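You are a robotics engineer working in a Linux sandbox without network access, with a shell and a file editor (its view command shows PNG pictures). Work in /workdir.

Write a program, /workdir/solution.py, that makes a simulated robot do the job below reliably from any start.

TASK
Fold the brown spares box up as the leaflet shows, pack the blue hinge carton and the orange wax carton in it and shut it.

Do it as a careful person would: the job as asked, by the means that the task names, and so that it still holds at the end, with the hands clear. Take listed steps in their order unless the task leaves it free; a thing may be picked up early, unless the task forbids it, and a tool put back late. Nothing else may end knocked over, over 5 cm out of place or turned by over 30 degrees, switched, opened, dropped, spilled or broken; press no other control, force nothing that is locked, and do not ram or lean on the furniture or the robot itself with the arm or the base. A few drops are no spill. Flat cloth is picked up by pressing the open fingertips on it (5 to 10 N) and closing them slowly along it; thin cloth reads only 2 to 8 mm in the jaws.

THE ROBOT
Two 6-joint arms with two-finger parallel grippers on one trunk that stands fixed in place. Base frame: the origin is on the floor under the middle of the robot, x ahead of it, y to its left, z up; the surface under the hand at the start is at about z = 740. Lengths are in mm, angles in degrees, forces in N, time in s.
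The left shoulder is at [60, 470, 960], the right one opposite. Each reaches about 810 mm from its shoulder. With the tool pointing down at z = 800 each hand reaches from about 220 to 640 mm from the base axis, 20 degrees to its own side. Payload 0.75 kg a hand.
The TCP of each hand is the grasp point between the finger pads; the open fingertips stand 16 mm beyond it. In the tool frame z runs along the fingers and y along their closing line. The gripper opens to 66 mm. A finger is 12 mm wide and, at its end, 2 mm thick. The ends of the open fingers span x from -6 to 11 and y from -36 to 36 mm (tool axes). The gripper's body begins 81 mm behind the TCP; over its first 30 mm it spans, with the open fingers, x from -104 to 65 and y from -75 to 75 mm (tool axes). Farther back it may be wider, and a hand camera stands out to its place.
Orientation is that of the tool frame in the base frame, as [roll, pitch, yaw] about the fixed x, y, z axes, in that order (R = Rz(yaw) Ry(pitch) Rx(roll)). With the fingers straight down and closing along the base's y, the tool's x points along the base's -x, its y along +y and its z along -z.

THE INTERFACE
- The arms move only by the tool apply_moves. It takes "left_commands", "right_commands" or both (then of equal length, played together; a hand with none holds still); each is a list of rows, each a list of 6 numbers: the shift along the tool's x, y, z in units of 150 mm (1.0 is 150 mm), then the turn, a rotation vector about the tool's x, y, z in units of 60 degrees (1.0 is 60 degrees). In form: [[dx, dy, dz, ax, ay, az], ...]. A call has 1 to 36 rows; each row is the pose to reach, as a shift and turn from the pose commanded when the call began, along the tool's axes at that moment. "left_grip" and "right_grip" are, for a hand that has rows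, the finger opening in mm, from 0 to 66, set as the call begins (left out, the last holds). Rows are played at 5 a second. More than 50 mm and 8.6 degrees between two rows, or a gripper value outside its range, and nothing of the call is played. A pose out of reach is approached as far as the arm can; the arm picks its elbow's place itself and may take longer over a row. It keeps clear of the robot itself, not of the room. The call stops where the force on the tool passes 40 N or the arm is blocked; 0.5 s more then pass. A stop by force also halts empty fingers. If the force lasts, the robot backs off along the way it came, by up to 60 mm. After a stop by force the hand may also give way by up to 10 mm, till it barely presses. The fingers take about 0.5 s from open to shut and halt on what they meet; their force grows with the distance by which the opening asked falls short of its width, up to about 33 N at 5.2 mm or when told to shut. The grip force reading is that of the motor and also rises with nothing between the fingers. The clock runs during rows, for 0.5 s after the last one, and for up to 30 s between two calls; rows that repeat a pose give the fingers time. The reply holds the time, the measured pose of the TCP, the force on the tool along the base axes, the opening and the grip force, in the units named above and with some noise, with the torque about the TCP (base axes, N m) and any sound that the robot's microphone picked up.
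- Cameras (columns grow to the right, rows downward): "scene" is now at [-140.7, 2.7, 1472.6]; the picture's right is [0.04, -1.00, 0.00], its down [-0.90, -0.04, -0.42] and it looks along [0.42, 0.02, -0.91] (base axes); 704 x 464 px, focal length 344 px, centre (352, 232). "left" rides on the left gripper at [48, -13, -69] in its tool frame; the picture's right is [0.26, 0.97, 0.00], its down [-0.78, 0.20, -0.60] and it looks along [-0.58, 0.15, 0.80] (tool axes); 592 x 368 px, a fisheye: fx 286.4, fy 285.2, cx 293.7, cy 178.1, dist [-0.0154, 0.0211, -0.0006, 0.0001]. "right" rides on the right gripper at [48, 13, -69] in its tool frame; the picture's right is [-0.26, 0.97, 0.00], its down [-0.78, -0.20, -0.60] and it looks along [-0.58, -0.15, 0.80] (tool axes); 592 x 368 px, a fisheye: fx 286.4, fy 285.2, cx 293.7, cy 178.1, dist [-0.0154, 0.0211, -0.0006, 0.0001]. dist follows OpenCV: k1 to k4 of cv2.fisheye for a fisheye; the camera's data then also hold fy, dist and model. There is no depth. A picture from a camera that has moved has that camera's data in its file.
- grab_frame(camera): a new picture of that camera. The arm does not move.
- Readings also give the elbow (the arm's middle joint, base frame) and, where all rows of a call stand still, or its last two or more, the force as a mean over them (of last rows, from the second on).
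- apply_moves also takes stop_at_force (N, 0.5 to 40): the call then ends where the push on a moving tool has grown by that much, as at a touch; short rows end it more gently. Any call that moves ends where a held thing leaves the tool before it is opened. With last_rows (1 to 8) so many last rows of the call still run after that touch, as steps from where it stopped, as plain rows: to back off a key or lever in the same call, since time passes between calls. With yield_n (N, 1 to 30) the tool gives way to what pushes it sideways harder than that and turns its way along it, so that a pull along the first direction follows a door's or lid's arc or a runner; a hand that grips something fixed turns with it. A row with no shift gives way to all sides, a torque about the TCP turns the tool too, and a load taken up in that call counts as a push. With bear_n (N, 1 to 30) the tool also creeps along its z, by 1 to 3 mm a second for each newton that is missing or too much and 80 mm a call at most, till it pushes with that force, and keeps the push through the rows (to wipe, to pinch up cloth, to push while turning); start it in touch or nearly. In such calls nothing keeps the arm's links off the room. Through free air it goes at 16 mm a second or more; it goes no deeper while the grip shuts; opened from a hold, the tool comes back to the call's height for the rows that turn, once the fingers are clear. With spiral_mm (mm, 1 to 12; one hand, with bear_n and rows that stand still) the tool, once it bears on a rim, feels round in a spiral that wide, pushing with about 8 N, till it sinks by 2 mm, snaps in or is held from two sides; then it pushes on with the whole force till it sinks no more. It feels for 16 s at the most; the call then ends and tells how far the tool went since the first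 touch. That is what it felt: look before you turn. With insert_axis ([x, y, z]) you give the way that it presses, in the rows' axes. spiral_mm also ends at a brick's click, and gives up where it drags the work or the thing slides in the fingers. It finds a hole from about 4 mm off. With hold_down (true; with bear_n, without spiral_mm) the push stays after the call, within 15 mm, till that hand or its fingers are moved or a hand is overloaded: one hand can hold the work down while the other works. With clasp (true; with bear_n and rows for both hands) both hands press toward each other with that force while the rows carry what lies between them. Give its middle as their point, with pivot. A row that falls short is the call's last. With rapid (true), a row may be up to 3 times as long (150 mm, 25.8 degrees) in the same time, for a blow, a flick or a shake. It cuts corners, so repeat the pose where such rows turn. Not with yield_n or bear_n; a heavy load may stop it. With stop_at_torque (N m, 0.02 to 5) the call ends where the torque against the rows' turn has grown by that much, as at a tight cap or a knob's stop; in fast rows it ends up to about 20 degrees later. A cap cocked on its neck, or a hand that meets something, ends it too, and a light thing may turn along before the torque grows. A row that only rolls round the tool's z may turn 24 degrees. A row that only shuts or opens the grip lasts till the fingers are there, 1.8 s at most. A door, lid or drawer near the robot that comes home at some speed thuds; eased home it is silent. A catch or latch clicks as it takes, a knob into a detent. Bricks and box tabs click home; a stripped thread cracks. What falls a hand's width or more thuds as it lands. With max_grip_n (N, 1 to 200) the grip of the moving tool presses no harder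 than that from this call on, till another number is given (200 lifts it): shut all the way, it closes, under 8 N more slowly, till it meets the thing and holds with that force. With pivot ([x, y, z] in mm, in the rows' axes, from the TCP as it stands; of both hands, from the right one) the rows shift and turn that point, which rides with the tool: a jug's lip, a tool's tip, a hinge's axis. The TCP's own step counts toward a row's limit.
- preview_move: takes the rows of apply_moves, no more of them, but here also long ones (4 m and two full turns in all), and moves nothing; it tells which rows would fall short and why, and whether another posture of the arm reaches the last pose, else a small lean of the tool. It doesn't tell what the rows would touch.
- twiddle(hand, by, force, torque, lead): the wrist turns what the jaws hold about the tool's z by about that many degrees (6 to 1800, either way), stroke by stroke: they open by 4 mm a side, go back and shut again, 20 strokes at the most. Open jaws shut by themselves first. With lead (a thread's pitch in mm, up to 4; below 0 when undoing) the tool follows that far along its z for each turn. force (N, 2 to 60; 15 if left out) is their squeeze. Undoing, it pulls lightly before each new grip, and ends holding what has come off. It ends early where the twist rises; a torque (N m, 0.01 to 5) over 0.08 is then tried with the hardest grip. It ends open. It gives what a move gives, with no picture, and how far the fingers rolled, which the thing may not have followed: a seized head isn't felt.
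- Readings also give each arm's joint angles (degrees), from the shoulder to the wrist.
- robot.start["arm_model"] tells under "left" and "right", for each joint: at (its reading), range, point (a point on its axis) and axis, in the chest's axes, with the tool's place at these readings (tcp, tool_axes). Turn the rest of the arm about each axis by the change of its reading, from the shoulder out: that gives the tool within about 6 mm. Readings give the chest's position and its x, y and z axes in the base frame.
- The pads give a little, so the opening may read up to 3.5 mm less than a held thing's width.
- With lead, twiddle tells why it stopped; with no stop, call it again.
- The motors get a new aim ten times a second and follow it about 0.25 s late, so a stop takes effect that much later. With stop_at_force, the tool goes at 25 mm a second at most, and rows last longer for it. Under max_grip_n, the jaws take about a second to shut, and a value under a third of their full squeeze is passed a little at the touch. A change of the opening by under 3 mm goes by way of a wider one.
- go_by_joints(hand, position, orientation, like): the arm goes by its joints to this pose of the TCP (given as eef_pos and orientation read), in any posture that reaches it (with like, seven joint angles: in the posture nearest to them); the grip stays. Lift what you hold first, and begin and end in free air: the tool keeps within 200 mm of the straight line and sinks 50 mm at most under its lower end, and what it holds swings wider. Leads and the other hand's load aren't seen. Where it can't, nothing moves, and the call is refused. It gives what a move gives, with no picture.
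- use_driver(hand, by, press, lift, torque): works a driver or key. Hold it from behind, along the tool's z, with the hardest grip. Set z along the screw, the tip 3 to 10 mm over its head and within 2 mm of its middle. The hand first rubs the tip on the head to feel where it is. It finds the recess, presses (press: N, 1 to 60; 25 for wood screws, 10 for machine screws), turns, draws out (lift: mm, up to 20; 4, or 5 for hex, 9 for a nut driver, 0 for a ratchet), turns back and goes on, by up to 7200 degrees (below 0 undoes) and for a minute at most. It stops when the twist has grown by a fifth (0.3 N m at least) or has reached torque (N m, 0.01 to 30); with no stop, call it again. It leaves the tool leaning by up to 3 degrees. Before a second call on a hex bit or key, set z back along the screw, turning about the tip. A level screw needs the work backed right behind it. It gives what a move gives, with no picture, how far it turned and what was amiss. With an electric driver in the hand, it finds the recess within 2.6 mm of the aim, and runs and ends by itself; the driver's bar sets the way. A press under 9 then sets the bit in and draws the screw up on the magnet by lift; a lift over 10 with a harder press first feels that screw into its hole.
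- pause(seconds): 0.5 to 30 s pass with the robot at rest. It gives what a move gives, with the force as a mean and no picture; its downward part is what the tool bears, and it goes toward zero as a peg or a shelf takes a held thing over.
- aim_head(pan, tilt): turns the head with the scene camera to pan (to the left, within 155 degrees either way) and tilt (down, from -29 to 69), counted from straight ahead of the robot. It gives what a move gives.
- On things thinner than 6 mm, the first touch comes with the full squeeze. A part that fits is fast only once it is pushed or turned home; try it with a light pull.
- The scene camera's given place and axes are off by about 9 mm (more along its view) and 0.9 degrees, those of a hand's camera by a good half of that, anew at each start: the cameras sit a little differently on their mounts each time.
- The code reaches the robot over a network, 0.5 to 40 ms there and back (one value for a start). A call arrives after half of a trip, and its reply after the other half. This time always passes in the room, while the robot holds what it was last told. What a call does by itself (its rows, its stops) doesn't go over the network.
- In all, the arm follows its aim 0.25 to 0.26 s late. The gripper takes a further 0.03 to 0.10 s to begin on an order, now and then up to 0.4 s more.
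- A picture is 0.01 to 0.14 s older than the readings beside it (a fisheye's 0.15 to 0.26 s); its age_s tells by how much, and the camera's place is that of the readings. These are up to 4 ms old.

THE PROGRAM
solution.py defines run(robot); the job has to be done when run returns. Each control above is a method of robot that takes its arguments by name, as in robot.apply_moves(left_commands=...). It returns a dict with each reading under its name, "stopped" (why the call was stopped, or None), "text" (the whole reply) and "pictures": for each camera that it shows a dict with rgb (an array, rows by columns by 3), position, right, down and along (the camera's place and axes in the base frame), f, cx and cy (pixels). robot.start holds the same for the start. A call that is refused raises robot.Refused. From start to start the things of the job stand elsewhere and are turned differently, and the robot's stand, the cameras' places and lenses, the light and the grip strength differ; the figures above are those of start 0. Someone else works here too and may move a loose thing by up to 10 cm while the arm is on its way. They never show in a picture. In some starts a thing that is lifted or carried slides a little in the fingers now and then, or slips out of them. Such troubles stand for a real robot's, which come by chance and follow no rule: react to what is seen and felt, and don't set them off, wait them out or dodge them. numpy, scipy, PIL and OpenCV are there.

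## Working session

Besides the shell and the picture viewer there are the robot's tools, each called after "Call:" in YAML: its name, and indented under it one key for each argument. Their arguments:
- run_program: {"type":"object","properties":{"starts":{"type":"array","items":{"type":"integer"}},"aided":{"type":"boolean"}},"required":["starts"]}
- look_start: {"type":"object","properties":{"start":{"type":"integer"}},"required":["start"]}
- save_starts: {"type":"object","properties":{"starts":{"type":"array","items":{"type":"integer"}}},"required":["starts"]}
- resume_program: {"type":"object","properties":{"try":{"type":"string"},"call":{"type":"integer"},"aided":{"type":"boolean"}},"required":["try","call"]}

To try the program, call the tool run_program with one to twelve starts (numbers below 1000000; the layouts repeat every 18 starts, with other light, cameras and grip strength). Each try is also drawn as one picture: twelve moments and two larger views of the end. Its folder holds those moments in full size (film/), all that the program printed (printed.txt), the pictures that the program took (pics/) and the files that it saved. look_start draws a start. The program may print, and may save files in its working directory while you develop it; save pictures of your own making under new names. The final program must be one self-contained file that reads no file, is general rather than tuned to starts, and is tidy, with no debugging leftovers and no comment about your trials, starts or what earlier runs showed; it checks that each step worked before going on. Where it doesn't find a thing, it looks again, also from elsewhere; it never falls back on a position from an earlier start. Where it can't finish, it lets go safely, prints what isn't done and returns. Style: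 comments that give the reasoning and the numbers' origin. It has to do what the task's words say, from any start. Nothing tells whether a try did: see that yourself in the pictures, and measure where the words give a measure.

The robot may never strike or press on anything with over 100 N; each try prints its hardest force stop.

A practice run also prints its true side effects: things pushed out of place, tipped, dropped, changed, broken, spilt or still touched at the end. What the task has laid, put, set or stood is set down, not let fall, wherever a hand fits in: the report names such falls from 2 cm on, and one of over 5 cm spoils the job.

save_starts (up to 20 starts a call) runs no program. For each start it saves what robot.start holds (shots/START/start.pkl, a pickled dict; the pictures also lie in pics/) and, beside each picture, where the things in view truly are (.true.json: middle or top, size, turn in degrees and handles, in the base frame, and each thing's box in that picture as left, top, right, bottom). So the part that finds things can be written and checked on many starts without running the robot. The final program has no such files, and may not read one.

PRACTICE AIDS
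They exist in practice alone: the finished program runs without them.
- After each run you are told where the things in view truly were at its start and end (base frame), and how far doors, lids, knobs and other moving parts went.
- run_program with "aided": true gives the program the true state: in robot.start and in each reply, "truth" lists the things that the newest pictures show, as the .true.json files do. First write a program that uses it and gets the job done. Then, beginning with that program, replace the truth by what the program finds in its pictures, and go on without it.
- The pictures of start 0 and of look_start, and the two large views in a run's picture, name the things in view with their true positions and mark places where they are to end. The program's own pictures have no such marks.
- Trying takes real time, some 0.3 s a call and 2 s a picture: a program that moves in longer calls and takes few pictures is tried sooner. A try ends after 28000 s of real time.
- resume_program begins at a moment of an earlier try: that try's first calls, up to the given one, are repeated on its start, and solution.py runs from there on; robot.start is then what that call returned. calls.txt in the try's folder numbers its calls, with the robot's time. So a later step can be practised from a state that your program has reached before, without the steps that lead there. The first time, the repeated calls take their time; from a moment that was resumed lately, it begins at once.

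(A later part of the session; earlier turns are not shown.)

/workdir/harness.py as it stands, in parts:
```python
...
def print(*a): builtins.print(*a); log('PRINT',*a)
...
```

Call:
run_program:
  starts: [83,84,85,86,87,88,89,90,91,92,96,97]

```text
start 83: the program ran to its end; ended at 1052 s after 550 calls; force stops 0; side effects: none; picture: runs/112_start83/film.png
truly, at the start (base frame, mm): brown spares box middle [358.0, 20.0, 741.0], turned -63.0 degrees; blue hinge carton middle [368.0, 291.0, 749.0], turned 166.0 degrees; brown spares box inside top [362.0, 22.0, 743.0], turned -63.0 degrees; orange wax carton middle [398.0, -280.0, 749.0], turned 38.0 degrees; brown spares box left outer wall middle [294.0, 144.0, 741.0], turned to 0.0 degrees (shut 90.0, open 0.0); brown spares box left wall top middle [278.0, 175.0, 741.0], turned to 0.0 degrees (shut 90.0, open 0.0); brown spares box right front ear middle [334.0, -144.0, 741.0], turned to -0.0 degrees (shut 90.0, open 0.0); brown spares box left back ear middle [382.0, 184.0, 741.0], turned to 0.0 degrees (shut 90.0, open 0.0); brown spares box left inner wall middle [262.0, 206.0, 741.0], turned to 0.0 degrees (shut 90.0, open 0.0); brown spares box right outer wall middle [422.0, -104.0, 741.0], turned to 0.0 degrees (shut 90.0, open 0.0); brown spares box left front ear middle [210.0, 95.0, 741.0], turned to -0.0 degrees (shut 90.0, open 0.0); brown spares box right wall top middle [438.0, -135.0, 741.0], turned to 0.0 degrees (shut 90.0, open 0.0); brown spares box front wall middle [271.0, -25.0, 741.0], turned to 0.0 degrees (shut 90.0, open 0.0); brown spares box back wall middle [445.0, 65.0, 741.0], turned to -0.0 degrees (shut 90.0, open 0.0); brown spares box right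 inner wall middle [454.0, -166.0, 741.0], turned to 0.0 degrees (shut 90.0, open 0.0); brown spares box left lid wing middle [477.0, 217.0, 741.0], turned to 0.0 degrees (shut 90.0, open 0.0)
truly, at the end (base frame, mm): brown spares box left wall top middle [375.0, 104.0, 804.0], turned to 92.0 degrees (shut 90.0, open 0.0); brown spares box right wall top middle [376.0, -106.0, 804.0], turned to 91.3 degrees (shut 90.0, open 0.0); brown spares box left outer wall middle [375.0, 107.0, 773.0], turned to 89.6 degrees (shut 90.0, open 0.0); brown spares box right outer wall middle [376.0, -110.0, 773.0], turned to 89.6 degrees (shut 90.0, open 0.0); brown spares box left lid wing middle [375.0, 96.0, 779.0], turned to 89.0 degrees (shut 90.0, open 0.0); brown spares box left inner wall middle [375.0, 100.0, 773.0], turned to 87.3 degrees (shut 90.0, open 0.0); brown spares box right lid wing middle [375.0, -99.0, 779.0], turned to 89.0 degrees (shut 90.0, open 0.0); brown spares box right inner wall middle [376.0, -103.0, 773.0], turned to 88.1 degrees (shut 90.0, open 0.0); brown spares box lid middle [376.0, -1.0, 802.0], turned to 90.8 degrees (shut 90.0, open 0.0); brown spares box front wall middle [309.0, -1.0, 773.0], turned to 89.1 degrees (shut 90.0, open 0.0)
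truly, parts that move: brown spares box left outer wall turns from 90 (shut) to 0 (open) degrees: 0 at the start, -2.6 to 90.4 on the way, 89.6 at the end; brown spares box left wall top turns from 90 (shut) to 0 (open) degrees: 0 at the start, -0.8 to 99.1 on the way, 92 at the end; brown spares box right front ear turns from 90 (shut) to 0 (open) degrees: -0 at the start, -62.1 to 146.1 on the way, 89.6 at the end; brown spares box left back ear turns from 90 (shut) to 0 (open) degrees: 0 at the start, -71.5 to 144.9 on the way, 89.6 at the end; brown spares box left inner wall turns from 90 (shut) to 0 (open) degrees: 0 at the start, 0 to 109.5 on the way, 87.3 at the end; brown spares box right outer wall turns from 90 (shut) to 0 (open) degrees: 0 at the start, -2.1 to 90.4 on the way, 89.6 at the end; brown spares box left front ear turns from 90 (shut) to 0 (open) degrees: -0 at the start, -62.1 to 147.8 on the way, 89.6 at the end; brown spares box right wall top turns from 90 (shut) to 0 (open) degrees: 0 at the start, -0.9 to 98.9 on the way, 91.3 at the end
The box is folded up, packed and shut.

start 84: the program ran to its end; ended at 1089 s after 584 calls; force stops 0; side effects: none; picture: runs/112_start84/film.png
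truly, at the start (base frame, mm): brown spares box middle [341.0, 122.0, 741.0], turned -89.0 degrees; blue hinge carton middle [498.0, 336.0, 749.0], turned 79.0 degrees; brown spares box inside top [345.0, 122.0, 743.0], turned -89.0 degrees; orange wax carton middle [380.0, -222.0, 749.0], turned -162.0 degrees; brown spares box left back ear middle [435.0, 259.0, 741.0], turned to 0.0 degrees (shut 90.0, open 0.0); brown spares box right front ear middle [247.0, -15.0, 741.0], turned to -0.0 degrees (shut 90.0, open 0.0); brown spares box right outer wall middle [344.0, -18.0, 741.0], turned to 0.0 degrees (shut 90.0, open 0.0); brown spares box right wall top middle [345.0, -53.0, 741.0], turned to 0.0 degrees (shut 90.0, open 0.0); brown spares box left inner wall middle [336.0, 331.0, 741.0], turned to 0.0 degrees (shut 90.0, open 0.0); brown spares box right inner wall middle [346.0, -87.0, 741.0], turned to 0.0 degrees (shut 90.0, open 0.0); brown spares box left wall top middle [337.0, 297.0, 741.0], turned to 0.0 degrees (shut 90.0, open 0.0); brown spares box left lid wing middle [534.0, 247.0, 741.0], turned to 0.0 degrees (shut 90.0, open 0.0); brown spares box left outer wall middle [338.0, 262.0, 741.0], turned to 0.0 degrees (shut 90.0, open 0.0); brown spares box right back ear middle [441.0, -10.0, 741.0], turned to 0.0 degrees (shut 90.0, open 0.0); brown spares box front wall middle [243.0, 120.0, 741.0], turned to 0.0 degrees (shut 90.0, open 0.0); brown spares box back wall middle [439.0, 124.0, 741.0], turned to -0.0 degrees (shut 90.0, open 0.0)
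truly, at the end (base frame, mm): brown spares box left wall top middle [378.0, 116.0, 804.0], turned to 93.7 degrees (shut 90.0, open 0.0); brown spares box right wall top middle [387.0, -94.0, 804.0], turned to 92.0 degrees (shut 90.0, open 0.0); brown spares box left outer wall middle [378.0, 119.0, 773.0], turned to 89.6 degrees (shut 90.0, open 0.0); brown spares box left lid wing middle [378.0, 108.0, 779.0], turned to 89.0 degrees (shut 90.0, open 0.0); brown spares box left inner wall middle [378.0, 112.0, 773.0], turned to 85.6 degrees (shut 90.0, open 0.0); brown spares box right outer wall middle [387.0, -98.0, 773.0], turned to 89.6 degrees (shut 90.0, open 0.0); brown spares box right lid wing middle [386.0, -87.0, 779.0], turned to 89.0 degrees (shut 90.0, open 0.0); brown spares box right inner wall middle [387.0, -91.0, 773.0], turned to 87.3 degrees (shut 90.0, open 0.0); brown spares box lid middle [383.0, 11.0, 802.0], turned to 90.8 degrees (shut 90.0, open 0.0); brown spares box front wall middle [316.0, 8.0, 773.0], turned to 89.1 degrees (shut 90.0, open 0.0)
truly, parts that move: brown spares box left back ear turns from 90 (shut) to 0 (open) degrees: 0 at the start, -77.4 to 144.6 on the way, 89.6 at the end; brown spares box right front ear turns from 90 (shut) to 0 (open) degrees: -0 at the start, -59.5 to 146 on the way, 89.6 at the end; brown spares box right outer wall turns from 90 (shut) to 0 (open) degrees: 0 at the start, -2.1 to 90.4 on the way, 89.6 at the end; brown spares box right wall top turns from 90 (shut) to 0 (open) degrees: 0 at the start, -1 to 98.7 on the way, 92 at the end; brown spares box left inner wall turns from 90 (shut) to 0 (open) degrees: 0 at the start, 0 to 109.5 on the way, 85.6 at the end; brown spares box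 right inner wall turns from 90 (shut) to 0 (open) degrees: 0 at the start, 0 to 109.5 on the way, 87.3 at the end; brown spares box left wall top turns from 90 (shut) to 0 (open) degrees: 0 at the start, -0.8 to 98.9 on the way, 93.7 at the end; brown spares box left lid wing turns from 90 (shut) to 0 (open) degrees: 0 at the start, 0 to 166.9 on the way, 89 at the end
Trying to move the cartons aside: the orange wax carton is not in the jaws
The box is folded up, packed and shut.

start 85: the program ran to its end; ended at 1105 s after 591 calls; force stops 1, the hardest at 49 N; side effects: none; picture: runs/112_start85/film.png
truly, at the start (base frame, mm): brown spares box middle [324.0, 65.0, 741.0], turned -71.0 degrees; blue hinge carton middle [284.0, 465.0, 749.0], turned 26.0 degrees; brown spares box inside top [328.0, 67.0, 743.0], turned -71.0 degrees; orange wax carton middle [300.0, -294.0, 749.0], turned -122.0 degrees; brown spares box left lid wing middle [471.0, 243.0, 741.0], turned to 0.0 degrees (shut 90.0, open 0.0); brown spares box left back ear middle [372.0, 224.0, 741.0], turned to 0.0 degrees (shut 90.0, open 0.0); brown spares box lid middle [508.0, 129.0, 741.0], turned to -0.0 degrees (shut 90.0, open 0.0); brown spares box right outer wall middle [370.0, -67.0, 741.0], turned to 0.0 degrees (shut 90.0, open 0.0); brown spares box left wall top middle [268.0, 231.0, 741.0], turned to 0.0 degrees (shut 90.0, open 0.0); brown spares box left outer wall middle [279.0, 198.0, 741.0], turned to 0.0 degrees (shut 90.0, open 0.0); brown spares box left inner wall middle [256.0, 263.0, 741.0], turned to 0.0 degrees (shut 90.0, open 0.0); brown spares box right wall top middle [381.0, -100.0, 741.0], turned to 0.0 degrees (shut 90.0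, open 0.0); brown spares box back wall middle [417.0, 97.0, 741.0], turned to -0.0 degrees (shut 90.0, open 0.0); brown spares box right front ear middle [277.0, -94.0, 741.0], turned to -0.0 degrees (shut 90.0, open 0.0); brown spares box tuck flap middle [596.0, 159.0, 741.0], turned to -0.0 degrees (shut 90.0, open 0.0); brown spares box right inner wall middle [392.0, -132.0, 741.0], turned to 0.0 degrees (shut 90.0, open 0.0)
truly, at the end (base frame, mm): brown spares box left wall top middle [376.0, 105.0, 804.0], turned to 94.2 degrees (shut 90.0, open 0.0); brown spares box right wall top middle [377.0, -106.0, 804.0], turned to 91.8 degrees (shut 90.0, open 0.0); brown spares box left outer wall middle [376.0, 108.0, 773.0], turned to 89.6 degrees (shut 90.0, open 0.0); brown spares box left lid wing middle [376.0, 97.0, 779.0], turned to 89.0 degrees (shut 90.0, open 0.0); brown spares box right outer wall middle [377.0, -109.0, 773.0], turned to 89.6 degrees (shut 90.0, open 0.0); brown spares box left inner wall middle [376.0, 101.0, 773.0], turned to 85.1 degrees (shut 90.0, open 0.0); brown spares box right inner wall middle [377.0, -102.0, 773.0], turned to 87.5 degrees (shut 90.0, open 0.0); brown spares box lid middle [377.0, -1.0, 802.0], turned to 90.8 degrees (shut 90.0, open 0.0); brown spares box front wall middle [310.0, -1.0, 773.0], turned to 89.1 degrees (shut 90.0, open 0.0)
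truly, parts that move: brown spares box left lid wing turns from 90 (shut) to 0 (open) degrees: 0 at the start, 0 to 159 on the way, 89 at the end; brown spares box left back ear turns from 90 (shut) to 0 (open) degrees: 0 at the start, -71.3 to 147.4 on the way, 89.6 at the end; brown spares box lid turns from 90 (shut) to 0 (open) degrees: -0 at the start, -10.5 to 90.9 on the way, 90.8 at the end; brown spares box right outer wall turns from 90 (shut) to 0 (open) degrees: 0 at the start, -2.9 to 90.4 on the way, 89.6 at the end; brown spares box left wall top turns from 90 (shut) to 0 (open) degrees: 0 at the start, -0.8 to 98.9 on the way, 94.2 at the end; brown spares box left outer wall turns from 90 (shut) to 0 (open) degrees: 0 at the start, -2.1 to 90.4 on the way, 89.6 at the end; brown spares box left inner wall turns from 90 (shut) to 0 (open) degrees: 0 at the start, 0 to 109.7 on the way, 85.1 at the end; brown spares box right wall top turns from 90 (shut) to 0 (open) degrees: 0 at the start, -0.9 to 93.3 on the way, 91.8 at the end
Trying to pack the blue hinge carton: stopped in row 6 (left hand): the force on the tool passed its limit at 49 N (the readings are from after the stop); the commanded pose is now the measured one
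The box is folded up, packed and shut.

start 86: the program ran to its end; ended at 1024 s after 527 calls; force stops 0; side effects: none; picture: runs/112_start86/film.png
truly, at the start (base frame, mm): brown spares box middle [295.0, 38.0, 741.0], turned -115.0 degrees; blue hinge carton middle [473.0, 330.0, 749.0], turned 97.0 degrees; brown spares box inside top [299.0, 36.0, 743.0], turned -115.0 degrees; orange wax carton middle [275.0, -303.0, 749.0], turned -147.0 degrees; brown spares box left inner wall middle [383.0, 227.0, 741.0], turned to 0.0 degrees (shut 90.0, open 0.0); brown spares box left wall top middle [368.0, 196.0, 741.0], turned to 0.0 degrees (shut 90.0, open 0.0); brown spares box left outer wall middle [354.0, 165.0, 741.0], turned to 0.0 degrees (shut 90.0, open 0.0); brown spares box left back ear middle [439.0, 119.0, 741.0], turned to 0.0 degrees (shut 90.0, open 0.0); brown spares box left front ear middle [264.0, 201.0, 741.0], turned to -0.0 degrees (shut 90.0, open 0.0); brown spares box right back ear middle [326.0, -125.0, 741.0], turned to 0.0 degrees (shut 90.0, open 0.0); brown spares box right outer wall middle [236.0, -89.0, 741.0], turned to 0.0 degrees (shut 90.0, open 0.0); brown spares box right wall top middle [222.0, -121.0, 741.0], turned to 0.0 degrees (shut 90.0, open 0.0); brown spares box right lid wing middle [422.0, -154.0, 741.0], turned to 0.0 degrees (shut 90.0, open 0.0); brown spares box right inner wall middle [207.0, -152.0, 741.0], turned to 0.0 degrees (shut 90.0, open 0.0); brown spares box left lid wing middle [524.0, 65.0, 741.0], turned to 0.0 degrees (shut 90.0, open 0.0); brown spares box back wall middle [384.0, -4.0, 741.0], turned to -0.0 degrees (shut 90.0, open 0.0)
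truly, at the end (base frame, mm): brown spares box left wall top middle [377.0, 102.0, 805.0], turned to 89.6 degrees (shut 90.0, open 0.0); brown spares box right wall top middle [377.0, -108.0, 805.0], turned to 90.1 degrees (shut 90.0, open 0.0); brown spares box left outer wall middle [377.0, 105.0, 773.0], turned to 89.6 degrees (shut 90.0, open 0.0); brown spares box right outer wall middle [377.0, -112.0, 773.0], turned to 89.6 degrees (shut 90.0, open 0.0); brown spares box left lid wing middle [376.0, 94.0, 779.0], turned to 89.1 degrees (shut 90.0, open 0.0); brown spares box left inner wall middle [377.0, 98.0, 774.0], turned to 89.8 degrees (shut 90.0, open 0.0); brown spares box right inner wall middle [377.0, -105.0, 773.0], turned to 89.2 degrees (shut 90.0, open 0.0); brown spares box lid middle [377.0, -3.0, 802.0], turned to 90.8 degrees (shut 90.0, open 0.0); brown spares box front wall middle [310.0, -3.0, 773.0], turned to 89.1 degrees (shut 90.0, open 0.0)
truly, parts that move: brown spares box left inner wall turns from 90 (shut) to 0 (open) degrees: 0 at the start, 0 to 109.8 on the way, 89.8 at the end; brown spares box left wall top turns from 90 (shut) to 0 (open) degrees: 0 at the start, -0.8 to 98 on the way, 89.6 at the end; brown spares box left outer wall turns from 90 (shut) to 0 (open) degrees: 0 at the start, -0.1 to 90.4 on the way, 89.6 at the end; brown spares box left back ear turns from 90 (shut) to 0 (open) degrees: 0 at the start, -77.6 to 144.6 on the way, 89.6 at the end; brown spares box left front ear turns from 90 (shut) to 0 (open) degrees: -0 at the start, -68.6 to 149 on the way, 89.6 at the end; brown spares box right back ear turns from 90 (shut) to 0 (open) degrees: 0 at the start, -77.6 to 147.4 on the way, 89.6 at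 the end; brown spares box right outer wall turns from 90 (shut) to 0 (open) degrees: 0 at the start, -0.4 to 90.4 on the way, 89.6 at the end; brown spares box right wall top turns from 90 (shut) to 0 (open) degrees: 0 at the start, -0.8 to 98.8 on the way, 90.1 at the end
The box is folded up, packed and shut.

start 87: the program ran to its end; ended at 1044 s after 534 calls; force stops 0; side effects: none; picture: runs/112_start87/film.png
truly, at the start (base frame, mm): brown spares box middle [292.0, 29.0, 741.0], turned -96.0 degrees; blue hinge carton middle [303.0, 360.0, 749.0], turned -152.0 degrees; brown spares box inside top [296.0, 29.0, 743.0], turned -96.0 degrees; orange wax carton middle [298.0, -305.0, 749.0], turned -57.0 degrees; brown spares box left inner wall middle [315.0, 237.0, 741.0], turned to 0.0 degrees (shut 90.0, open 0.0); brown spares box left wall top middle [312.0, 203.0, 741.0], turned to 0.0 degrees (shut 90.0, open 0.0); brown spares box left outer wall middle [308.0, 168.0, 741.0], turned to 0.0 degrees (shut 90.0, open 0.0); brown spares box left back ear middle [403.0, 152.0, 741.0], turned to 0.0 degrees (shut 90.0, open 0.0); brown spares box right back ear middle [373.0, -115.0, 741.0], turned to 0.0 degrees (shut 90.0, open 0.0); brown spares box right outer wall middle [277.0, -110.0, 741.0], turned to 0.0 degrees (shut 90.0, open 0.0); brown spares box right wall top middle [273.0, -145.0, 741.0], turned to 0.0 degrees (shut 90.0, open 0.0); brown spares box back wall middle [390.0, 18.0, 741.0], turned to -0.0 degrees (shut 90.0, open 0.0); brown spares box left front ear middle [211.0, 174.0, 741.0], turned to -0.0 degrees (shut 90.0, open 0.0); brown spares box right inner wall middle [269.0, -179.0, 741.0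], turned to 0.0 degrees (shut 90.0, open 0.0); brown spares box right lid wing middle [474.0, -112.0, 741.0], turned to 0.0 degrees (shut 90.0, open 0.0); brown spares box left lid wing middle [500.0, 127.0, 741.0], turned to 0.0 degrees (shut 90.0, open 0.0)
truly, at the end (base frame, mm): brown spares box left wall top middle [382.0, 108.0, 804.0], turned to 90.5 degrees (shut 90.0, open 0.0); brown spares box right wall top middle [385.0, -102.0, 804.0], turned to 92.2 degrees (shut 90.0, open 0.0); brown spares box left outer wall middle [382.0, 112.0, 773.0], turned to 89.6 degrees (shut 90.0, open 0.0); brown spares box left lid wing middle [382.0, 101.0, 779.0], turned to 89.1 degrees (shut 90.0, open 0.0); brown spares box left inner wall middle [382.0, 105.0, 773.0], turned to 88.8 degrees (shut 90.0, open 0.0); brown spares box right outer wall middle [385.0, -105.0, 773.0], turned to 89.6 degrees (shut 90.0, open 0.0); brown spares box right lid wing middle [384.0, -94.0, 779.0], turned to 89.0 degrees (shut 90.0, open 0.0); brown spares box right inner wall middle [385.0, -98.0, 773.0], turned to 87.1 degrees (shut 90.0, open 0.0); brown spares box lid middle [384.0, 3.0, 802.0], turned to 90.9 degrees (shut 90.0, open 0.0); brown spares box front wall middle [316.0, 2.0, 773.0], turned to 89.1 degrees (shut 90.0, open 0.0)
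truly, parts that move: brown spares box left inner wall turns from 90 (shut) to 0 (open) degrees: 0 at the start, 0 to 109.7 on the way, 88.8 at the end; brown spares box left wall top turns from 90 (shut) to 0 (open) degrees: 0 at the start, -0.9 to 98.2 on the way, 90.5 at the end; brown spares box left outer wall turns from 90 (shut) to 0 (open) degrees: 0 at the start, -4.5 to 90.4 on the way, 89.6 at the end; brown spares box left back ear turns from 90 (shut) to 0 (open) degrees: 0 at the start, -65.3 to 145.4 on the way, 89.6 at the end; brown spares box right back ear turns from 90 (shut) to 0 (open) degrees: 0 at the start, -65.3 to 143.6 on the way, 89.6 at the end; brown spares box right outer wall turns from 90 (shut) to 0 (open) degrees: 0 at the start, -3.7 to 90.4 on the way, 89.6 at the end; brown spares box right wall top turns from 90 (shut) to 0 (open) degrees: 0 at the start, -0.8 to 98.9 on the way, 92.2 at the end; brown spares box back wall turns from 90 (shut) to 0 (open) degrees: -0 at the start, -0 to 158.1 on the way, 91.2 at the end
Trying to start the front wall: the finger slipped off the right front ear panel
The box is folded up, packed and shut.

start 88: the program ran to its end; ended at 1122 s after 610 calls; force stops 0; side effects: none; picture: runs/112_start88/film.png
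truly, at the start (base frame, mm): brown spares box middle [320.0, -149.0, 741.0], turned -121.0 degrees; blue hinge carton middle [265.0, 294.0, 749.0], turned -10.0 degrees; brown spares box inside top [324.0, -151.0, 743.0], turned -121.0 degrees; orange wax carton middle [408.0, -461.0, 749.0], turned -1.0 degrees; brown spares box left front ear middle [308.0, 16.0, 741.0], turned to -0.0 degrees (shut 90.0, open 0.0); brown spares box left wall top middle [411.0, 0.0, 741.0], turned to 0.0 degrees (shut 90.0, open 0.0); brown spares box left outer wall middle [393.0, -29.0, 741.0], turned to 0.0 degrees (shut 90.0, open 0.0); brown spares box left inner wall middle [429.0, 30.0, 741.0], turned to 0.0 degrees (shut 90.0, open 0.0); brown spares box right back ear middle [333.0, -314.0, 741.0], turned to 0.0 degrees (shut 90.0, open 0.0); brown spares box right lid wing middle [425.0, -354.0, 741.0], turned to 0.0 degrees (shut 90.0, open 0.0); brown spares box left back ear middle [473.0, -84.0, 741.0], turned to 0.0 degrees (shut 90.0, open 0.0); brown spares box back wall middle [404.0, -200.0, 741.0], turned to -0.0 degrees (shut 90.0, open 0.0); brown spares box front wall middle [237.0, -98.0, 741.0], turned to 0.0 degrees (shut 90.0, open 0.0); brown spares box right outer wall middle [247.0, -269.0, 741.0], turned to 0.0 degrees (shut 90.0, open 0.0); brown spares box right wall top middle [229.0, -298.0, 741.0], turned to 0.0 degrees (shut 90.0, open 0.0); brown spares box lid middle [486.0, -250.0, 741.0], turned to -0.0 degrees (shut 90.0, open 0.0)
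truly, at the end (base frame, mm): brown spares box right wall top middle [377.0, -105.0, 804.0], turned to 91.4 degrees (shut 90.0, open 0.0); brown spares box left wall top middle [379.0, 106.0, 805.0], turned to 90.0 degrees (shut 90.0, open 0.0); brown spares box right outer wall middle [377.0, -108.0, 773.0], turned to 89.6 degrees (shut 90.0, open 0.0); brown spares box left outer wall middle [379.0, 109.0, 773.0], turned to 89.6 degrees (shut 90.0, open 0.0); brown spares box left lid wing middle [379.0, 98.0, 779.0], turned to 89.1 degrees (shut 90.0, open 0.0); brown spares box right inner wall middle [377.0, -101.0, 773.0], turned to 87.9 degrees (shut 90.0, open 0.0); brown spares box left inner wall middle [379.0, 102.0, 773.0], turned to 89.4 degrees (shut 90.0, open 0.0); brown spares box right lid wing middle [377.0, -95.0, 779.0], turned to 92.7 degrees (shut 90.0, open 0.0); brown spares box lid middle [379.0, 1.0, 802.0], turned to 90.9 degrees (shut 90.0, open 0.0); brown spares box front wall middle [311.0, 1.0, 773.0], turned to 89.1 degrees (shut 90.0, open 0.0); spares box leaflet middle [786.0, -256.0, 873.0], turned -111.0 degrees
truly, parts that move: brown spares box left front ear turns from 90 (shut) to 0 (open) degrees: -0 at the start, -64 to 147 on the way, 89.6 at the end; brown spares box left wall top turns from 90 (shut) to 0 (open) degrees: 0 at the start, -0.8 to 91.1 on the way, 90 at the end; brown spares box left outer wall turns from 90 (shut) to 0 (open) degrees: 0 at the start, -0.3 to 90.4 on the way, 89.6 at the end; brown spares box left inner wall turns from 90 (shut) to 0 (open) degrees: 0 at the start, 0 to 110.3 on the way, 89.4 at the end; brown spares box right back ear turns from 90 (shut) to 0 (open) degrees: 0 at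 the start, -78 to 145.9 on the way, 89.6 at the end; brown spares box right lid wing turns from 90 (shut) to 0 (open) degrees: 0 at the start, -19.3 to 164 on the way, 92.7 at the end; brown spares box left back ear turns from 90 (shut) to 0 (open) degrees: 0 at the start, -78 to 146.7 on the way, 89.6 at the end; brown spares box back wall turns from 90 (shut) to 0 (open) degrees: -0 at the start, -0.3 to 162.1 on the way, 91.2 at the end
Trying to pack the blue hinge carton: stopped in row 9 (left hand): the held thing left the tool; the commanded pose is now the measured one
Trying to pack the orange wax carton: the orange wax carton has slid in the jaws
The box is folded up, packed and shut.

start 89: the program ran to its end; ended at 1033 s after 532 calls; force stops 0; side effects: none; picture: runs/112_start89/film.png
truly, at the start (base frame, mm): brown spares box middle [322.0, -34.0, 741.0], turned -116.0 degrees; blue hinge carton middle [385.0, 331.0, 749.0], turned -161.0 degrees; brown spares box inside top [326.0, -35.0, 743.0], turned -116.0 degrees; orange wax carton middle [401.0, -324.0, 749.0], turned -158.0 degrees; brown spares box right back ear middle [351.0, -197.0, 741.0], turned to 0.0 degrees (shut 90.0, open 0.0); brown spares box right outer wall middle [261.0, -160.0, 741.0], turned to 0.0 degrees (shut 90.0, open 0.0); brown spares box right wall top middle [246.0, -191.0, 741.0], turned to 0.0 degrees (shut 90.0, open 0.0); brown spares box back wall middle [411.0, -76.0, 741.0], turned to -0.0 degrees (shut 90.0, open 0.0); brown spares box right inner wall middle [231.0, -222.0, 741.0], turned to 0.0 degrees (shut 90.0, open 0.0); brown spares box right lid wing middle [446.0, -228.0, 741.0], turned to 0.0 degrees (shut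 90.0, open 0.0); brown spares box right front ear middle [177.0, -113.0, 741.0], turned to -0.0 degrees (shut 90.0, open 0.0); brown spares box lid middle [497.0, -118.0, 741.0], turned to -0.0 degrees (shut 90.0, open 0.0); brown spares box front wall middle [234.0, 9.0, 741.0], turned to 0.0 degrees (shut 90.0, open 0.0); brown spares box left front ear middle [294.0, 130.0, 741.0], turned to -0.0 degrees (shut 90.0, open 0.0); brown spares box left wall top middle [399.0, 124.0, 741.0], turned to 0.0 degrees (shut 90.0, open 0.0); brown spares box left outer wall middle [383.0, 92.0, 741.0], turned to 0.0 degrees (shut 90.0, open 0.0)
truly, at the end (base frame, mm): brown spares box left wall top middle [373.0, 112.0, 804.0], turned to 94.4 degrees (shut 90.0, open 0.0); brown spares box right wall top middle [375.0, -99.0, 804.0], turned to 92.3 degrees (shut 90.0, open 0.0); brown spares box left outer wall middle [373.0, 115.0, 773.0], turned to 89.6 degrees (shut 90.0, open 0.0); brown spares box left lid wing middle [373.0, 104.0, 779.0], turned to 89.0 degrees (shut 90.0, open 0.0); brown spares box left inner wall middle [373.0, 108.0, 773.0], turned to 84.9 degrees (shut 90.0, open 0.0); brown spares box right outer wall middle [375.0, -102.0, 773.0], turned to 89.6 degrees (shut 90.0, open 0.0); brown spares box right inner wall middle [375.0, -95.0, 773.0], turned to 87.1 degrees (shut 90.0, open 0.0); brown spares box right lid wing middle [375.0, -89.0, 779.0], turned to 93.2 degrees (shut 90.0, open 0.0); brown spares box lid middle [375.0, 7.0, 802.0], turned to 90.8 degrees (shut 90.0, open 0.0); brown spares box front wall middle [307.0, 6.0, 773.0], turned to 89.1 degrees (shut 90.0, open 0.0); spares box leaflet middle [749.0, -130.0, 873.0], turned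 -106.0 degrees
truly, parts that move: brown spares box right back ear turns from 90 (shut) to 0 (open) degrees: 0 at the start, -77.1 to 147.1 on the way, 89.6 at the end; brown spares box right outer wall turns from 90 (shut) to 0 (open) degrees: 0 at the start, -2.6 to 90.4 on the way, 89.6 at the end; brown spares box right wall top turns from 90 (shut) to 0 (open) degrees: 0 at the start, -0.9 to 98.6 on the way, 92.3 at the end; brown spares box back wall turns from 90 (shut) to 0 (open) degrees: -0 at the start, -0.1 to 161.9 on the way, 91.2 at the end; brown spares box right inner wall turns from 90 (shut) to 0 (open) degrees: 0 at the start, 0 to 109.1 on the way, 87.1 at the end; brown spares box right lid wing turns from 90 (shut) to 0 (open) degrees: 0 at the start, -16.8 to 172 on the way, 93.2 at the end; brown spares box right front ear turns from 90 (shut) to 0 (open) degrees: -0 at the start, -56.9 to 147.4 on the way, 89.6 at the end; brown spares box lid turns from 90 (shut) to 0 (open) degrees: -0 at the start, -13.1 to 90.9 on the way, 90.8 at the end
The box is folded up, packed and shut.

start 90: the program ran to its end; ended at 1026 s after 538 calls; force stops 1, the hardest at 40 N; side effects: none; picture: runs/112_start90/film.png
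truly, at the start (base frame, mm): brown spares box middle [314.0, 32.0, 741.0], turned -121.0 degrees; blue hinge carton middle [344.0, 340.0, 749.0], turned -114.0 degrees; brown spares box inside top [318.0, 30.0, 743.0], turned -121.0 degrees; orange wax carton middle [314.0, -330.0, 749.0], turned 132.0 degrees; brown spares box right back ear middle [328.0, -134.0, 741.0], turned to 0.0 degrees (shut 90.0, open 0.0); brown spares box right lid wing middle [420.0, -173.0, 741.0], turned to 0.0 degrees (shut 90.0, open 0.0); brown spares box right outer wall middle [242.0, -88.0, 741.0], turned to 0.0 degrees (shut 90.0, open 0.0); brown spares box right wall top middle [224.0, -118.0, 741.0], turned to 0.0 degrees (shut 90.0, open 0.0); brown spares box right inner wall middle [207.0, -148.0, 741.0], turned to 0.0 degrees (shut 90.0, open 0.0); brown spares box back wall middle [398.0, -19.0, 741.0], turned to -0.0 degrees (shut 90.0, open 0.0); brown spares box lid middle [481.0, -68.0, 741.0], turned to -0.0 degrees (shut 90.0, open 0.0); brown spares box right front ear middle [162.0, -34.0, 741.0], turned to -0.0 degrees (shut 90.0, open 0.0); brown spares box front wall middle [230.0, 82.0, 741.0], turned to 0.0 degrees (shut 90.0, open 0.0); brown spares box left front ear middle [300.0, 197.0, 741.0], turned to -0.0 degrees (shut 90.0, open 0.0); brown spares box tuck flap middle [560.0, -116.0, 741.0], turned to -0.0 degrees (shut 90.0, open 0.0); brown spares box left outer wall middle [386.0, 152.0, 741.0], turned to 0.0 degrees (shut 90.0, open 0.0)
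truly, at the end (base frame, mm): brown spares box left wall top middle [376.0, 118.0, 804.0], turned to 92.2 degrees (shut 90.0, open 0.0); brown spares box right wall top middle [387.0, -92.0, 804.0], turned to 91.0 degrees (shut 90.0, open 0.0); brown spares box left outer wall middle [375.0, 121.0, 773.0], turned to 89.6 degrees (shut 90.0, open 0.0); brown spares box left inner wall middle [376.0, 114.0, 773.0], turned to 87.2 degrees (shut 90.0, open 0.0); brown spares box left lid wing middle [376.0, 109.0, 779.0], turned to 92.3 degrees (shut 90.0, open 0.0); brown spares box right outer wall middle [387.0, -95.0, 773.0], turned to 89.6 degrees (shut 90.0, open 0.0); brown spares box right lid wing middle [386.0, -84.0, 779.0], turned to 89.1 degrees (shut 90.0, open 0.0); brown spares box right inner wall middle [387.0, -88.0, 773.0], turned to 88.4 degrees (shut 90.0, open 0.0); brown spares box lid middle [382.0, 13.0, 802.0], turned to 90.8 degrees (shut 90.0, open 0.0); brown spares box front wall middle [314.0, 9.0, 773.0], turned to 89.1 degrees (shut 90.0, open 0.0)
truly, parts that move: brown spares box right back ear turns from 90 (shut) to 0 (open) degrees: 0 at the start, -69.9 to 143 on the way, 89.6 at the end; brown spares box right lid wing turns from 90 (shut) to 0 (open) degrees: 0 at the start, -17.9 to 159 on the way, 89.1 at the end; brown spares box right outer wall turns from 90 (shut) to 0 (open) degrees: 0 at the start, -2.1 to 90.4 on the way, 89.6 at the end; brown spares box right wall top turns from 90 (shut) to 0 (open) degrees: 0 at the start, -0.9 to 91.9 on the way, 91 at the end; brown spares box right inner wall turns from 90 (shut) to 0 (open) degrees: 0 at the start, 0 to 110.3 on the way, 88.4 at the end; brown spares box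 back wall turns from 90 (shut) to 0 (open) degrees: -0 at the start, -0.4 to 159.6 on the way, 91.2 at the end; brown spares box lid turns from 90 (shut) to 0 (open) degrees: -0 at the start, -9.7 to 90.9 on the way, 90.8 at the end; brown spares box right front ear turns from 90 (shut) to 0 (open) degrees: -0 at the start, -59.1 to 146.7 on the way, 89.6 at the end
The box is folded up, packed and shut.

start 91: the program ran to its end; ended at 1141 s after 600 calls; force stops 0; side effects: none; picture: runs/112_start91/film.png
truly, at the start (base frame, mm): brown spares box middle [342.0, 55.0, 741.0], turned -52.0 degrees; blue hinge carton middle [361.0, 361.0, 749.0], turned -173.0 degrees; brown spares box inside top [345.0, 58.0, 743.0], turned -52.0 degrees; orange wax carton middle [458.0, -244.0, 749.0], turned -54.0 degrees; brown spares box front wall middle [265.0, -5.0, 741.0], turned to 0.0 degrees (shut 90.0, open 0.0); brown spares box right front ear middle [348.0, -111.0, 741.0], turned to -0.0 degrees (shut 90.0, open 0.0); brown spares box left lid wing middle [422.0, 271.0, 741.0], turned to 0.0 degrees (shut 90.0, open 0.0); brown spares box left back ear middle [335.0, 221.0, 741.0], turned to 0.0 degrees (shut 90.0, open 0.0); brown spares box right outer wall middle [428.0, -55.0, 741.0], turned to 0.0 degrees (shut 90.0, open 0.0); brown spares box right wall top middle [449.0, -83.0, 741.0], turned to 0.0 degrees (shut 90.0, open 0.0); brown spares box lid middle [495.0, 175.0, 741.0], turned to -0.0 degrees (shut 90.0, open 0.0); brown spares box left front ear middle [182.0, 102.0, 741.0], turned to -0.0 degrees (shut 90.0, open 0.0); brown spares box tuck flap middle [568.0, 232.0, 741.0], turned to -0.0 degrees (shut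 90.0, open 0.0); brown spares box right inner wall middle [470.0, -110.0, 741.0], turned to 0.0 degrees (shut 90.0, open 0.0); brown spares box back wall middle [419.0, 115.0, 741.0], turned to -0.0 degrees (shut 90.0, open 0.0); brown spares box left outer wall middle [256.0, 165.0, 741.0], turned to 0.0 degrees (shut 90.0, open 0.0)
truly, at the end (base frame, mm): brown spares box left wall top middle [379.0, 111.0, 804.0], turned to 92.0 degrees (shut 90.0, open 0.0); brown spares box right wall top middle [383.0, -100.0, 805.0], turned to 90.0 degrees (shut 90.0, open 0.0); brown spares box left outer wall middle [379.0, 114.0, 773.0], turned to 89.6 degrees (shut 90.0, open 0.0); brown spares box right outer wall middle [383.0, -103.0, 773.0], turned to 89.6 degrees (shut 90.0, open 0.0); brown spares box left lid wing middle [378.0, 103.0, 779.0], turned to 89.0 degrees (shut 90.0, open 0.0); brown spares box left inner wall middle [379.0, 107.0, 773.0], turned to 87.3 degrees (shut 90.0, open 0.0); brown spares box right inner wall middle [383.0, -96.0, 773.0], turned to 89.3 degrees (shut 90.0, open 0.0); brown spares box right lid wing middle [383.0, -91.0, 779.0], turned to 90.5 degrees (shut 90.0, open 0.0); brown spares box lid middle [381.0, 5.0, 802.0], turned to 90.8 degrees (shut 90.0, open 0.0); brown spares box front wall middle [314.0, 4.0, 773.0], turned to 89.1 degrees (shut 90.0, open 0.0)
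truly, parts that move: brown spares box front wall turns from 90 (shut) to 0 (open) degrees: 0 at the start, -1.1 to 154.6 on the way, 89.1 at the end; brown spares box right front ear turns from 90 (shut) to 0 (open) degrees: -0 at the start, -57.4 to 146.7 on the way, 89.6 at the end; brown spares box left lid wing turns from 90 (shut) to 0 (open) degrees: 0 at the start, 0 to 162.5 on the way, 89 at the end; brown spares box left back ear turns from 90 (shut) to 0 (open) degrees: 0 at the start, -69.5 to 145.3 on the way, 89.6 at the end; brown spares box right outer wall turns from 90 (shut) to 0 (open) degrees: 0 at the start, -2.6 to 90.4 on the way, 89.6 at the end; brown spares box right wall top turns from 90 (shut) to 0 (open) degrees: 0 at the start, -0.7 to 98.7 on the way, 90 at the end; brown spares box lid turns from 90 (shut) to 0 (open) degrees: -0 at the start, -9.6 to 90.8 on the way, 90.8 at the end; brown spares box left front ear turns from 90 (shut) to 0 (open) degrees: -0 at the start, -57.4 to 147.6 on the way, 89.6 at the end
Trying to pack the blue hinge carton: the blue hinge carton is not in the jaws
The box is folded up, packed and shut.

start 92: the program ran to its end; ended at 1039 s after 526 calls; force stops 0; side effects: none; picture: runs/112_start92/film.png
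truly, at the start (base frame, mm): brown spares box middle [301.0, -116.0, 741.0], turned -73.0 degrees; blue hinge carton middle [240.0, 282.0, 749.0], turned -167.0 degrees; brown spares box inside top [305.0, -115.0, 743.0], turned -73.0 degrees; orange wax carton middle [247.0, -415.0, 749.0], turned 42.0 degrees; brown spares box left back ear middle [354.0, 41.0, 741.0], turned to 0.0 degrees (shut 90.0, open 0.0); brown spares box left outer wall middle [260.0, 18.0, 741.0], turned to 0.0 degrees (shut 90.0, open 0.0); brown spares box left lid wing middle [453.0, 57.0, 741.0], turned to 0.0 degrees (shut 90.0, open 0.0); brown spares box back wall middle [395.0, -87.0, 741.0], turned to -0.0 degrees (shut 90.0, open 0.0); brown spares box left wall top middle [249.0, 51.0, 741.0], turned to 0.0 degrees (shut 90.0, open 0.0); brown spares box left inner wall middle [239.0, 84.0, 741.0], turned to 0.0 degrees (shut 90.0, open 0.0); brown spares box lid middle [487.0, -59.0, 741.0], turned to -0.0 degrees (shut 90.0, open 0.0); brown spares box right inner wall middle [363.0, -316.0, 741.0], turned to 0.0 degrees (shut 90.0, open 0.0); brown spares box right wall top middle [353.0, -283.0, 741.0], turned to 0.0 degrees (shut 90.0, open 0.0); brown spares box right outer wall middle [342.0, -250.0, 741.0], turned to 0.0 degrees (shut 90.0, open 0.0); brown spares box right back ear middle [433.0, -216.0, 741.0], turned to 0.0 degrees (shut 90.0, open 0.0); brown spares box left front ear middle [169.0, -16.0, 741.0], turned to -0.0 degrees (shut 90.0, open 0.0)
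truly, at the end (base frame, mm): brown spares box right wall top middle [374.0, -110.0, 805.0], turned to 88.1 degrees (shut 90.0, open 0.0); brown spares box left wall top middle [382.0, 100.0, 805.0], turned to 88.9 degrees (shut 90.0, open 0.0); brown spares box right outer wall middle [374.0, -114.0, 773.0], turned to 89.6 degrees (shut 90.0, open 0.0); brown spares box right inner wall middle [374.0, -107.0, 774.0], turned to 91.2 degrees (shut 90.0, open 0.0); brown spares box left outer wall middle [382.0, 103.0, 773.0], turned to 89.6 degrees (shut 90.0, open 0.0); brown spares box left inner wall middle [382.0, 96.0, 774.0], turned to 90.4 degrees (shut 90.0, open 0.0); brown spares box lid middle [378.0, -5.0, 802.0], turned to 90.8 degrees (shut 90.0, open 0.0); brown spares box front wall middle [311.0, -3.0, 773.0], turned to 89.1 degrees (shut 90.0, open 0.0)
truly, parts that move: brown spares box left back ear turns from 90 (shut) to 0 (open) degrees: 0 at the start, -75.6 to 146.7 on the way, 89.6 at the end; brown spares box left outer wall turns from 90 (shut) to 0 (open) degrees: 0 at the start, -0.1 to 90.4 on the way, 89.6 at the end; brown spares box left lid wing turns from 90 (shut) to 0 (open) degrees: 0 at the start, 0 to 165 on the way, 89.1 at the end; brown spares box back wall turns from 90 (shut) to 0 (open) degrees: -0 at the start, -0 to 161.4 on the way, 91.2 at the end; brown spares box left wall top turns from 90 (shut) to 0 (open) degrees: 0 at the start, -1 to 89 on the way, 88.9 at the end; brown spares box left inner wall turns from 90 (shut) to 0 (open) degrees: 0 at the start, 0 to 109.4 on the way, 90.4 at the end; brown spares box lid turns from 90 (shut) to 0 (open) degrees: -0 at the start, -14.2 to 90.8 on the way, 90.8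 at the end; brown spares box right inner wall turns from 90 (shut) to 0 (open) degrees: 0 at the start, 0 to 111 on the way, 91.2 at the end
The box is folded up, packed and shut.

start 96: the program ran to its end; ended at 1057 s after 548 calls; force stops 1, the hardest at 40 N; side effects: none; picture: runs/112_start96/film.png
truly, at the start (base frame, mm): brown spares box middle [348.0, 142.0, 741.0], turned -58.0 degrees; blue hinge carton middle [398.0, 430.0, 749.0], turned 151.0 degrees; brown spares box inside top [351.0, 144.0, 743.0], turned -58.0 degrees; orange wax carton middle [399.0, -249.0, 749.0], turned 51.0 degrees; brown spares box left lid wing middle [449.0, 349.0, 741.0], turned to 0.0 degrees (shut 90.0, open 0.0); brown spares box left back ear middle [358.0, 308.0, 741.0], turned to 0.0 degrees (shut 90.0, open 0.0); brown spares box right front ear middle [338.0, -24.0, 741.0], turned to -0.0 degrees (shut 90.0, open 0.0); brown spares box lid middle [512.0, 246.0, 741.0], turned to -0.0 degrees (shut 90.0, open 0.0); brown spares box tuck flap middle [591.0, 296.0, 741.0], turned to -0.0 degrees (shut 90.0, open 0.0); brown spares box right wall top middle [442.0, -6.0, 741.0], turned to 0.0 degrees (shut 90.0, open 0.0); brown spares box right outer wall middle [423.0, 24.0, 741.0], turned to 0.0 degrees (shut 90.0, open 0.0); brown spares box right inner wall middle [460.0, -35.0, 741.0], turned to 0.0 degrees (shut 90.0, open 0.0); brown spares box back wall middle [431.0, 195.0, 741.0], turned to -0.0 degrees (shut 90.0, open 0.0); brown spares box left outer wall middle [273.0, 260.0, 741.0], turned to 0.0 degrees (shut 90.0, open 0.0); brown spares box front wall middle [265.0, 90.0, 741.0], turned to 0.0 degrees (shut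 90.0, open 0.0); brown spares box left wall top middle [254.0, 290.0, 741.0], turned to 0.0 degrees (shut 90.0, open 0.0)
truly, at the end (base frame, mm): brown spares box left wall top middle [378.0, 106.0, 804.0], turned to 93.5 degrees (shut 90.0, open 0.0); brown spares box right wall top middle [375.0, -105.0, 805.0], turned to 90.0 degrees (shut 90.0, open 0.0); brown spares box left outer wall middle [378.0, 109.0, 773.0], turned to 89.6 degrees (shut 90.0, open 0.0); brown spares box right outer wall middle [375.0, -108.0, 773.0], turned to 89.6 degrees (shut 90.0, open 0.0); brown spares box left lid wing middle [378.0, 98.0, 779.0], turned to 89.3 degrees (shut 90.0, open 0.0); brown spares box left inner wall middle [378.0, 102.0, 773.0], turned to 85.8 degrees (shut 90.0, open 0.0); brown spares box right inner wall middle [376.0, -101.0, 773.0], turned to 89.4 degrees (shut 90.0, open 0.0); brown spares box lid middle [377.0, 1.0, 802.0], turned to 90.8 degrees (shut 90.0, open 0.0); brown spares box front wall middle [310.0, 1.0, 773.0], turned to 89.1 degrees (shut 90.0, open 0.0)
truly, parts that move: brown spares box left lid wing turns from 90 (shut) to 0 (open) degrees: 0 at the start, 0 to 163.4 on the way, 89.3 at the end; brown spares box left back ear turns from 90 (shut) to 0 (open) degrees: 0 at the start, -77.1 to 145.9 on the way, 89.6 at the end; brown spares box right front ear turns from 90 (shut) to 0 (open) degrees: -0 at the start, -56.1 to 146.4 on the way, 89.6 at the end; brown spares box lid turns from 90 (shut) to 0 (open) degrees: -0 at the start, -14.4 to 90.9 on the way, 90.8 at the end; brown spares box tuck flap turns from 90 (shut) to 0 (open) degrees: -0 at the start, -0 to 115.5 on the way, 88.8 at the end; brown spares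 box right wall top turns from 90 (shut) to 0 (open) degrees: 0 at the start, -0.9 to 98.6 on the way, 90 at the end; brown spares box right outer wall turns from 90 (shut) to 0 (open) degrees: 0 at the start, -2.1 to 90.4 on the way, 89.6 at the end; brown spares box right inner wall turns from 90 (shut) to 0 (open) degrees: 0 at the start, 0 to 109 on the way, 89.4 at the end
The box is folded up, packed and shut.

start 97: the program ran to its end; ended at 1054 s after 556 calls; force stops 1, the hardest at 40 N; side effects: none; picture: runs/112_start97/film.png
truly, at the start (base frame, mm): brown spares box middle [357.0, 13.0, 741.0], turned -123.0 degrees; blue hinge carton middle [319.0, 422.0, 749.0], turned 35.0 degrees; brown spares box inside top [361.0, 11.0, 743.0], turned -123.0 degrees; orange wax carton middle [579.0, -344.0, 749.0], turned -177.0 degrees; brown spares box right back ear middle [364.0, -153.0, 741.0], turned to 0.0 degrees (shut 90.0, open 0.0); brown spares box right lid wing middle [455.0, -195.0, 741.0], turned to 0.0 degrees (shut 90.0, open 0.0); brown spares box left front ear middle [350.0, 179.0, 741.0], turned to -0.0 degrees (shut 90.0, open 0.0); brown spares box right outer wall middle [281.0, -104.0, 741.0], turned to 0.0 degrees (shut 90.0, open 0.0); brown spares box back wall middle [439.0, -41.0, 741.0], turned to -0.0 degrees (shut 90.0, open 0.0); brown spares box right wall top middle [262.0, -133.0, 741.0], turned to 0.0 degrees (shut 90.0, open 0.0); brown spares box left wall top middle [453.0, 159.0, 741.0], turned to 0.0 degrees (shut 90.0, open 0.0); brown spares box left outer wall middle [434.0, 130.0, 741.0], turned to 0.0 degrees (shut 90.0, open 0.0); brown spares box left inner wall middle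 [472.0, 188.0, 741.0], turned to 0.0 degrees (shut 90.0, open 0.0); brown spares box right inner wall middle [243.0, -162.0, 741.0], turned to 0.0 degrees (shut 90.0, open 0.0); brown spares box lid middle [520.0, -94.0, 741.0], turned to -0.0 degrees (shut 90.0, open 0.0); brown spares box front wall middle [276.0, 66.0, 741.0], turned to 0.0 degrees (shut 90.0, open 0.0)
truly, at the end (base frame, mm): brown spares box left wall top middle [371.0, 106.0, 805.0], turned to 90.2 degrees (shut 90.0, open 0.0); brown spares box right wall top middle [372.0, -105.0, 804.0], turned to 90.7 degrees (shut 90.0, open 0.0); brown spares box left outer wall middle [371.0, 109.0, 773.0], turned to 89.6 degrees (shut 90.0, open 0.0); brown spares box left lid wing middle [371.0, 98.0, 779.0], turned to 89.1 degrees (shut 90.0, open 0.0); brown spares box left inner wall middle [371.0, 102.0, 773.0], turned to 89.1 degrees (shut 90.0, open 0.0); brown spares box right outer wall middle [372.0, -108.0, 773.0], turned to 89.6 degrees (shut 90.0, open 0.0); brown spares box right inner wall middle [372.0, -101.0, 773.0], turned to 88.6 degrees (shut 90.0, open 0.0); brown spares box right lid wing middle [372.0, -96.0, 779.0], turned to 91.9 degrees (shut 90.0, open 0.0); brown spares box lid middle [372.0, 0.0, 802.0], turned to 90.8 degrees (shut 90.0, open 0.0); brown spares box front wall middle [305.0, 0.0, 773.0], turned to 89.1 degrees (shut 90.0, open 0.0)
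truly, parts that move: brown spares box right back ear turns from 90 (shut) to 0 (open) degrees: 0 at the start, -71.8 to 145.7 on the way, 89.6 at the end; brown spares box right lid wing turns from 90 (shut) to 0 (open) degrees: 0 at the start, -15.8 to 164.9 on the way, 91.9 at the end; brown spares box left front ear turns from 90 (shut) to 0 (open) degrees: -0 at the start, -59.3 to 148.6 on the way, 89.6 at the end; brown spares box right outer wall turns from 90 (shut) to 0 (open) degrees: 0 at the start, -2.1 to 90.4 on the way, 89.6 at the end; brown spares box back wall turns from 90 (shut) to 0 (open) degrees: -0 at the start, -0.5 to 160.2 on the way, 91.2 at the end; brown spares box right wall top turns from 90 (shut) to 0 (open) degrees: 0 at the start, -0.7 to 98 on the way, 90.7 at the end; brown spares box left wall top turns from 90 (shut) to 0 (open) degrees: 0 at the start, -0.8 to 91.6 on the way, 90.2 at the end; brown spares box left outer wall turns from 90 (shut) to 0 (open) degrees: 0 at the start, -0.5 to 90.4 on the way, 89.6 at the end
Trying to move the cartons aside: stopped in row 7 (right hand): the held thing left the tool; the commanded pose is now the measured one
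The box is folded up, packed and shut.
```

```bash
cd /workdir && cat ends.py && python3 ends.py 112 && python3 -c "
from PIL import Image
print(Image.open('v/ends.png').size)"; ls runs/112_start83 runs/112_start83/film
```

```text
import glob,sys,numpy as np,cv2
rows=[]
for d in sorted(glob.glob(f'runs/{sys.argv[1]}_*')):
    best=None
    for f in sorted(glob.glob(d+'/pics/*_scene.png'))[-22:]:
        im=cv2.imread(f); c=im[165:270,300:410].astype(float)+5
        if ((np.log(c[...,2])*1.1-np.log(c[...,1]))>1.35).sum()>150 and best is None: best=im
    last=cv2.imread(sorted(glob.glob(d+'/film/*.png'))[-1])
    hand=cv2.imread(sorted(glob.glob(d+'/pics/*_right.png'))[-1])
    k=last.shape[1]/704
    t=[cv2.resize(x,(210,210),interpolation=cv2.INTER_CUBIC) for x in ((best if best is not None else last*0)[110:280,270:440],last[int(140*k):int(310*k),int(270*k):int(440*k)],hand[20:250,200:430])]
    r=np.clip(np.hstack(t)*1.5,0,255).astype(np.uint8); cv2.putText(r,d.split('start')[1],(4,22),0,.8,(255,255,255),2); rows.append(r)
while len(rows)%2: rows.append(rows[0]*0)
cv2.imwrite('v/ends.png',np.vstack([np.hstack(rows[i:i+2]) for i in range(0,len(rows),2)]))
(1260, 1260)
runs/112_start83:
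calls.txt
film
film.png
pics
printed.txt
solution.py

runs/112_start83/film:
00_0s.png
01_101s.png
02_171s.png
03_305s.png
04_455s.png
05_562s.png
06_685s.png
07_778s.png
08_820s.png
09_896s.png
10_953s.png
11_1052s.png
```

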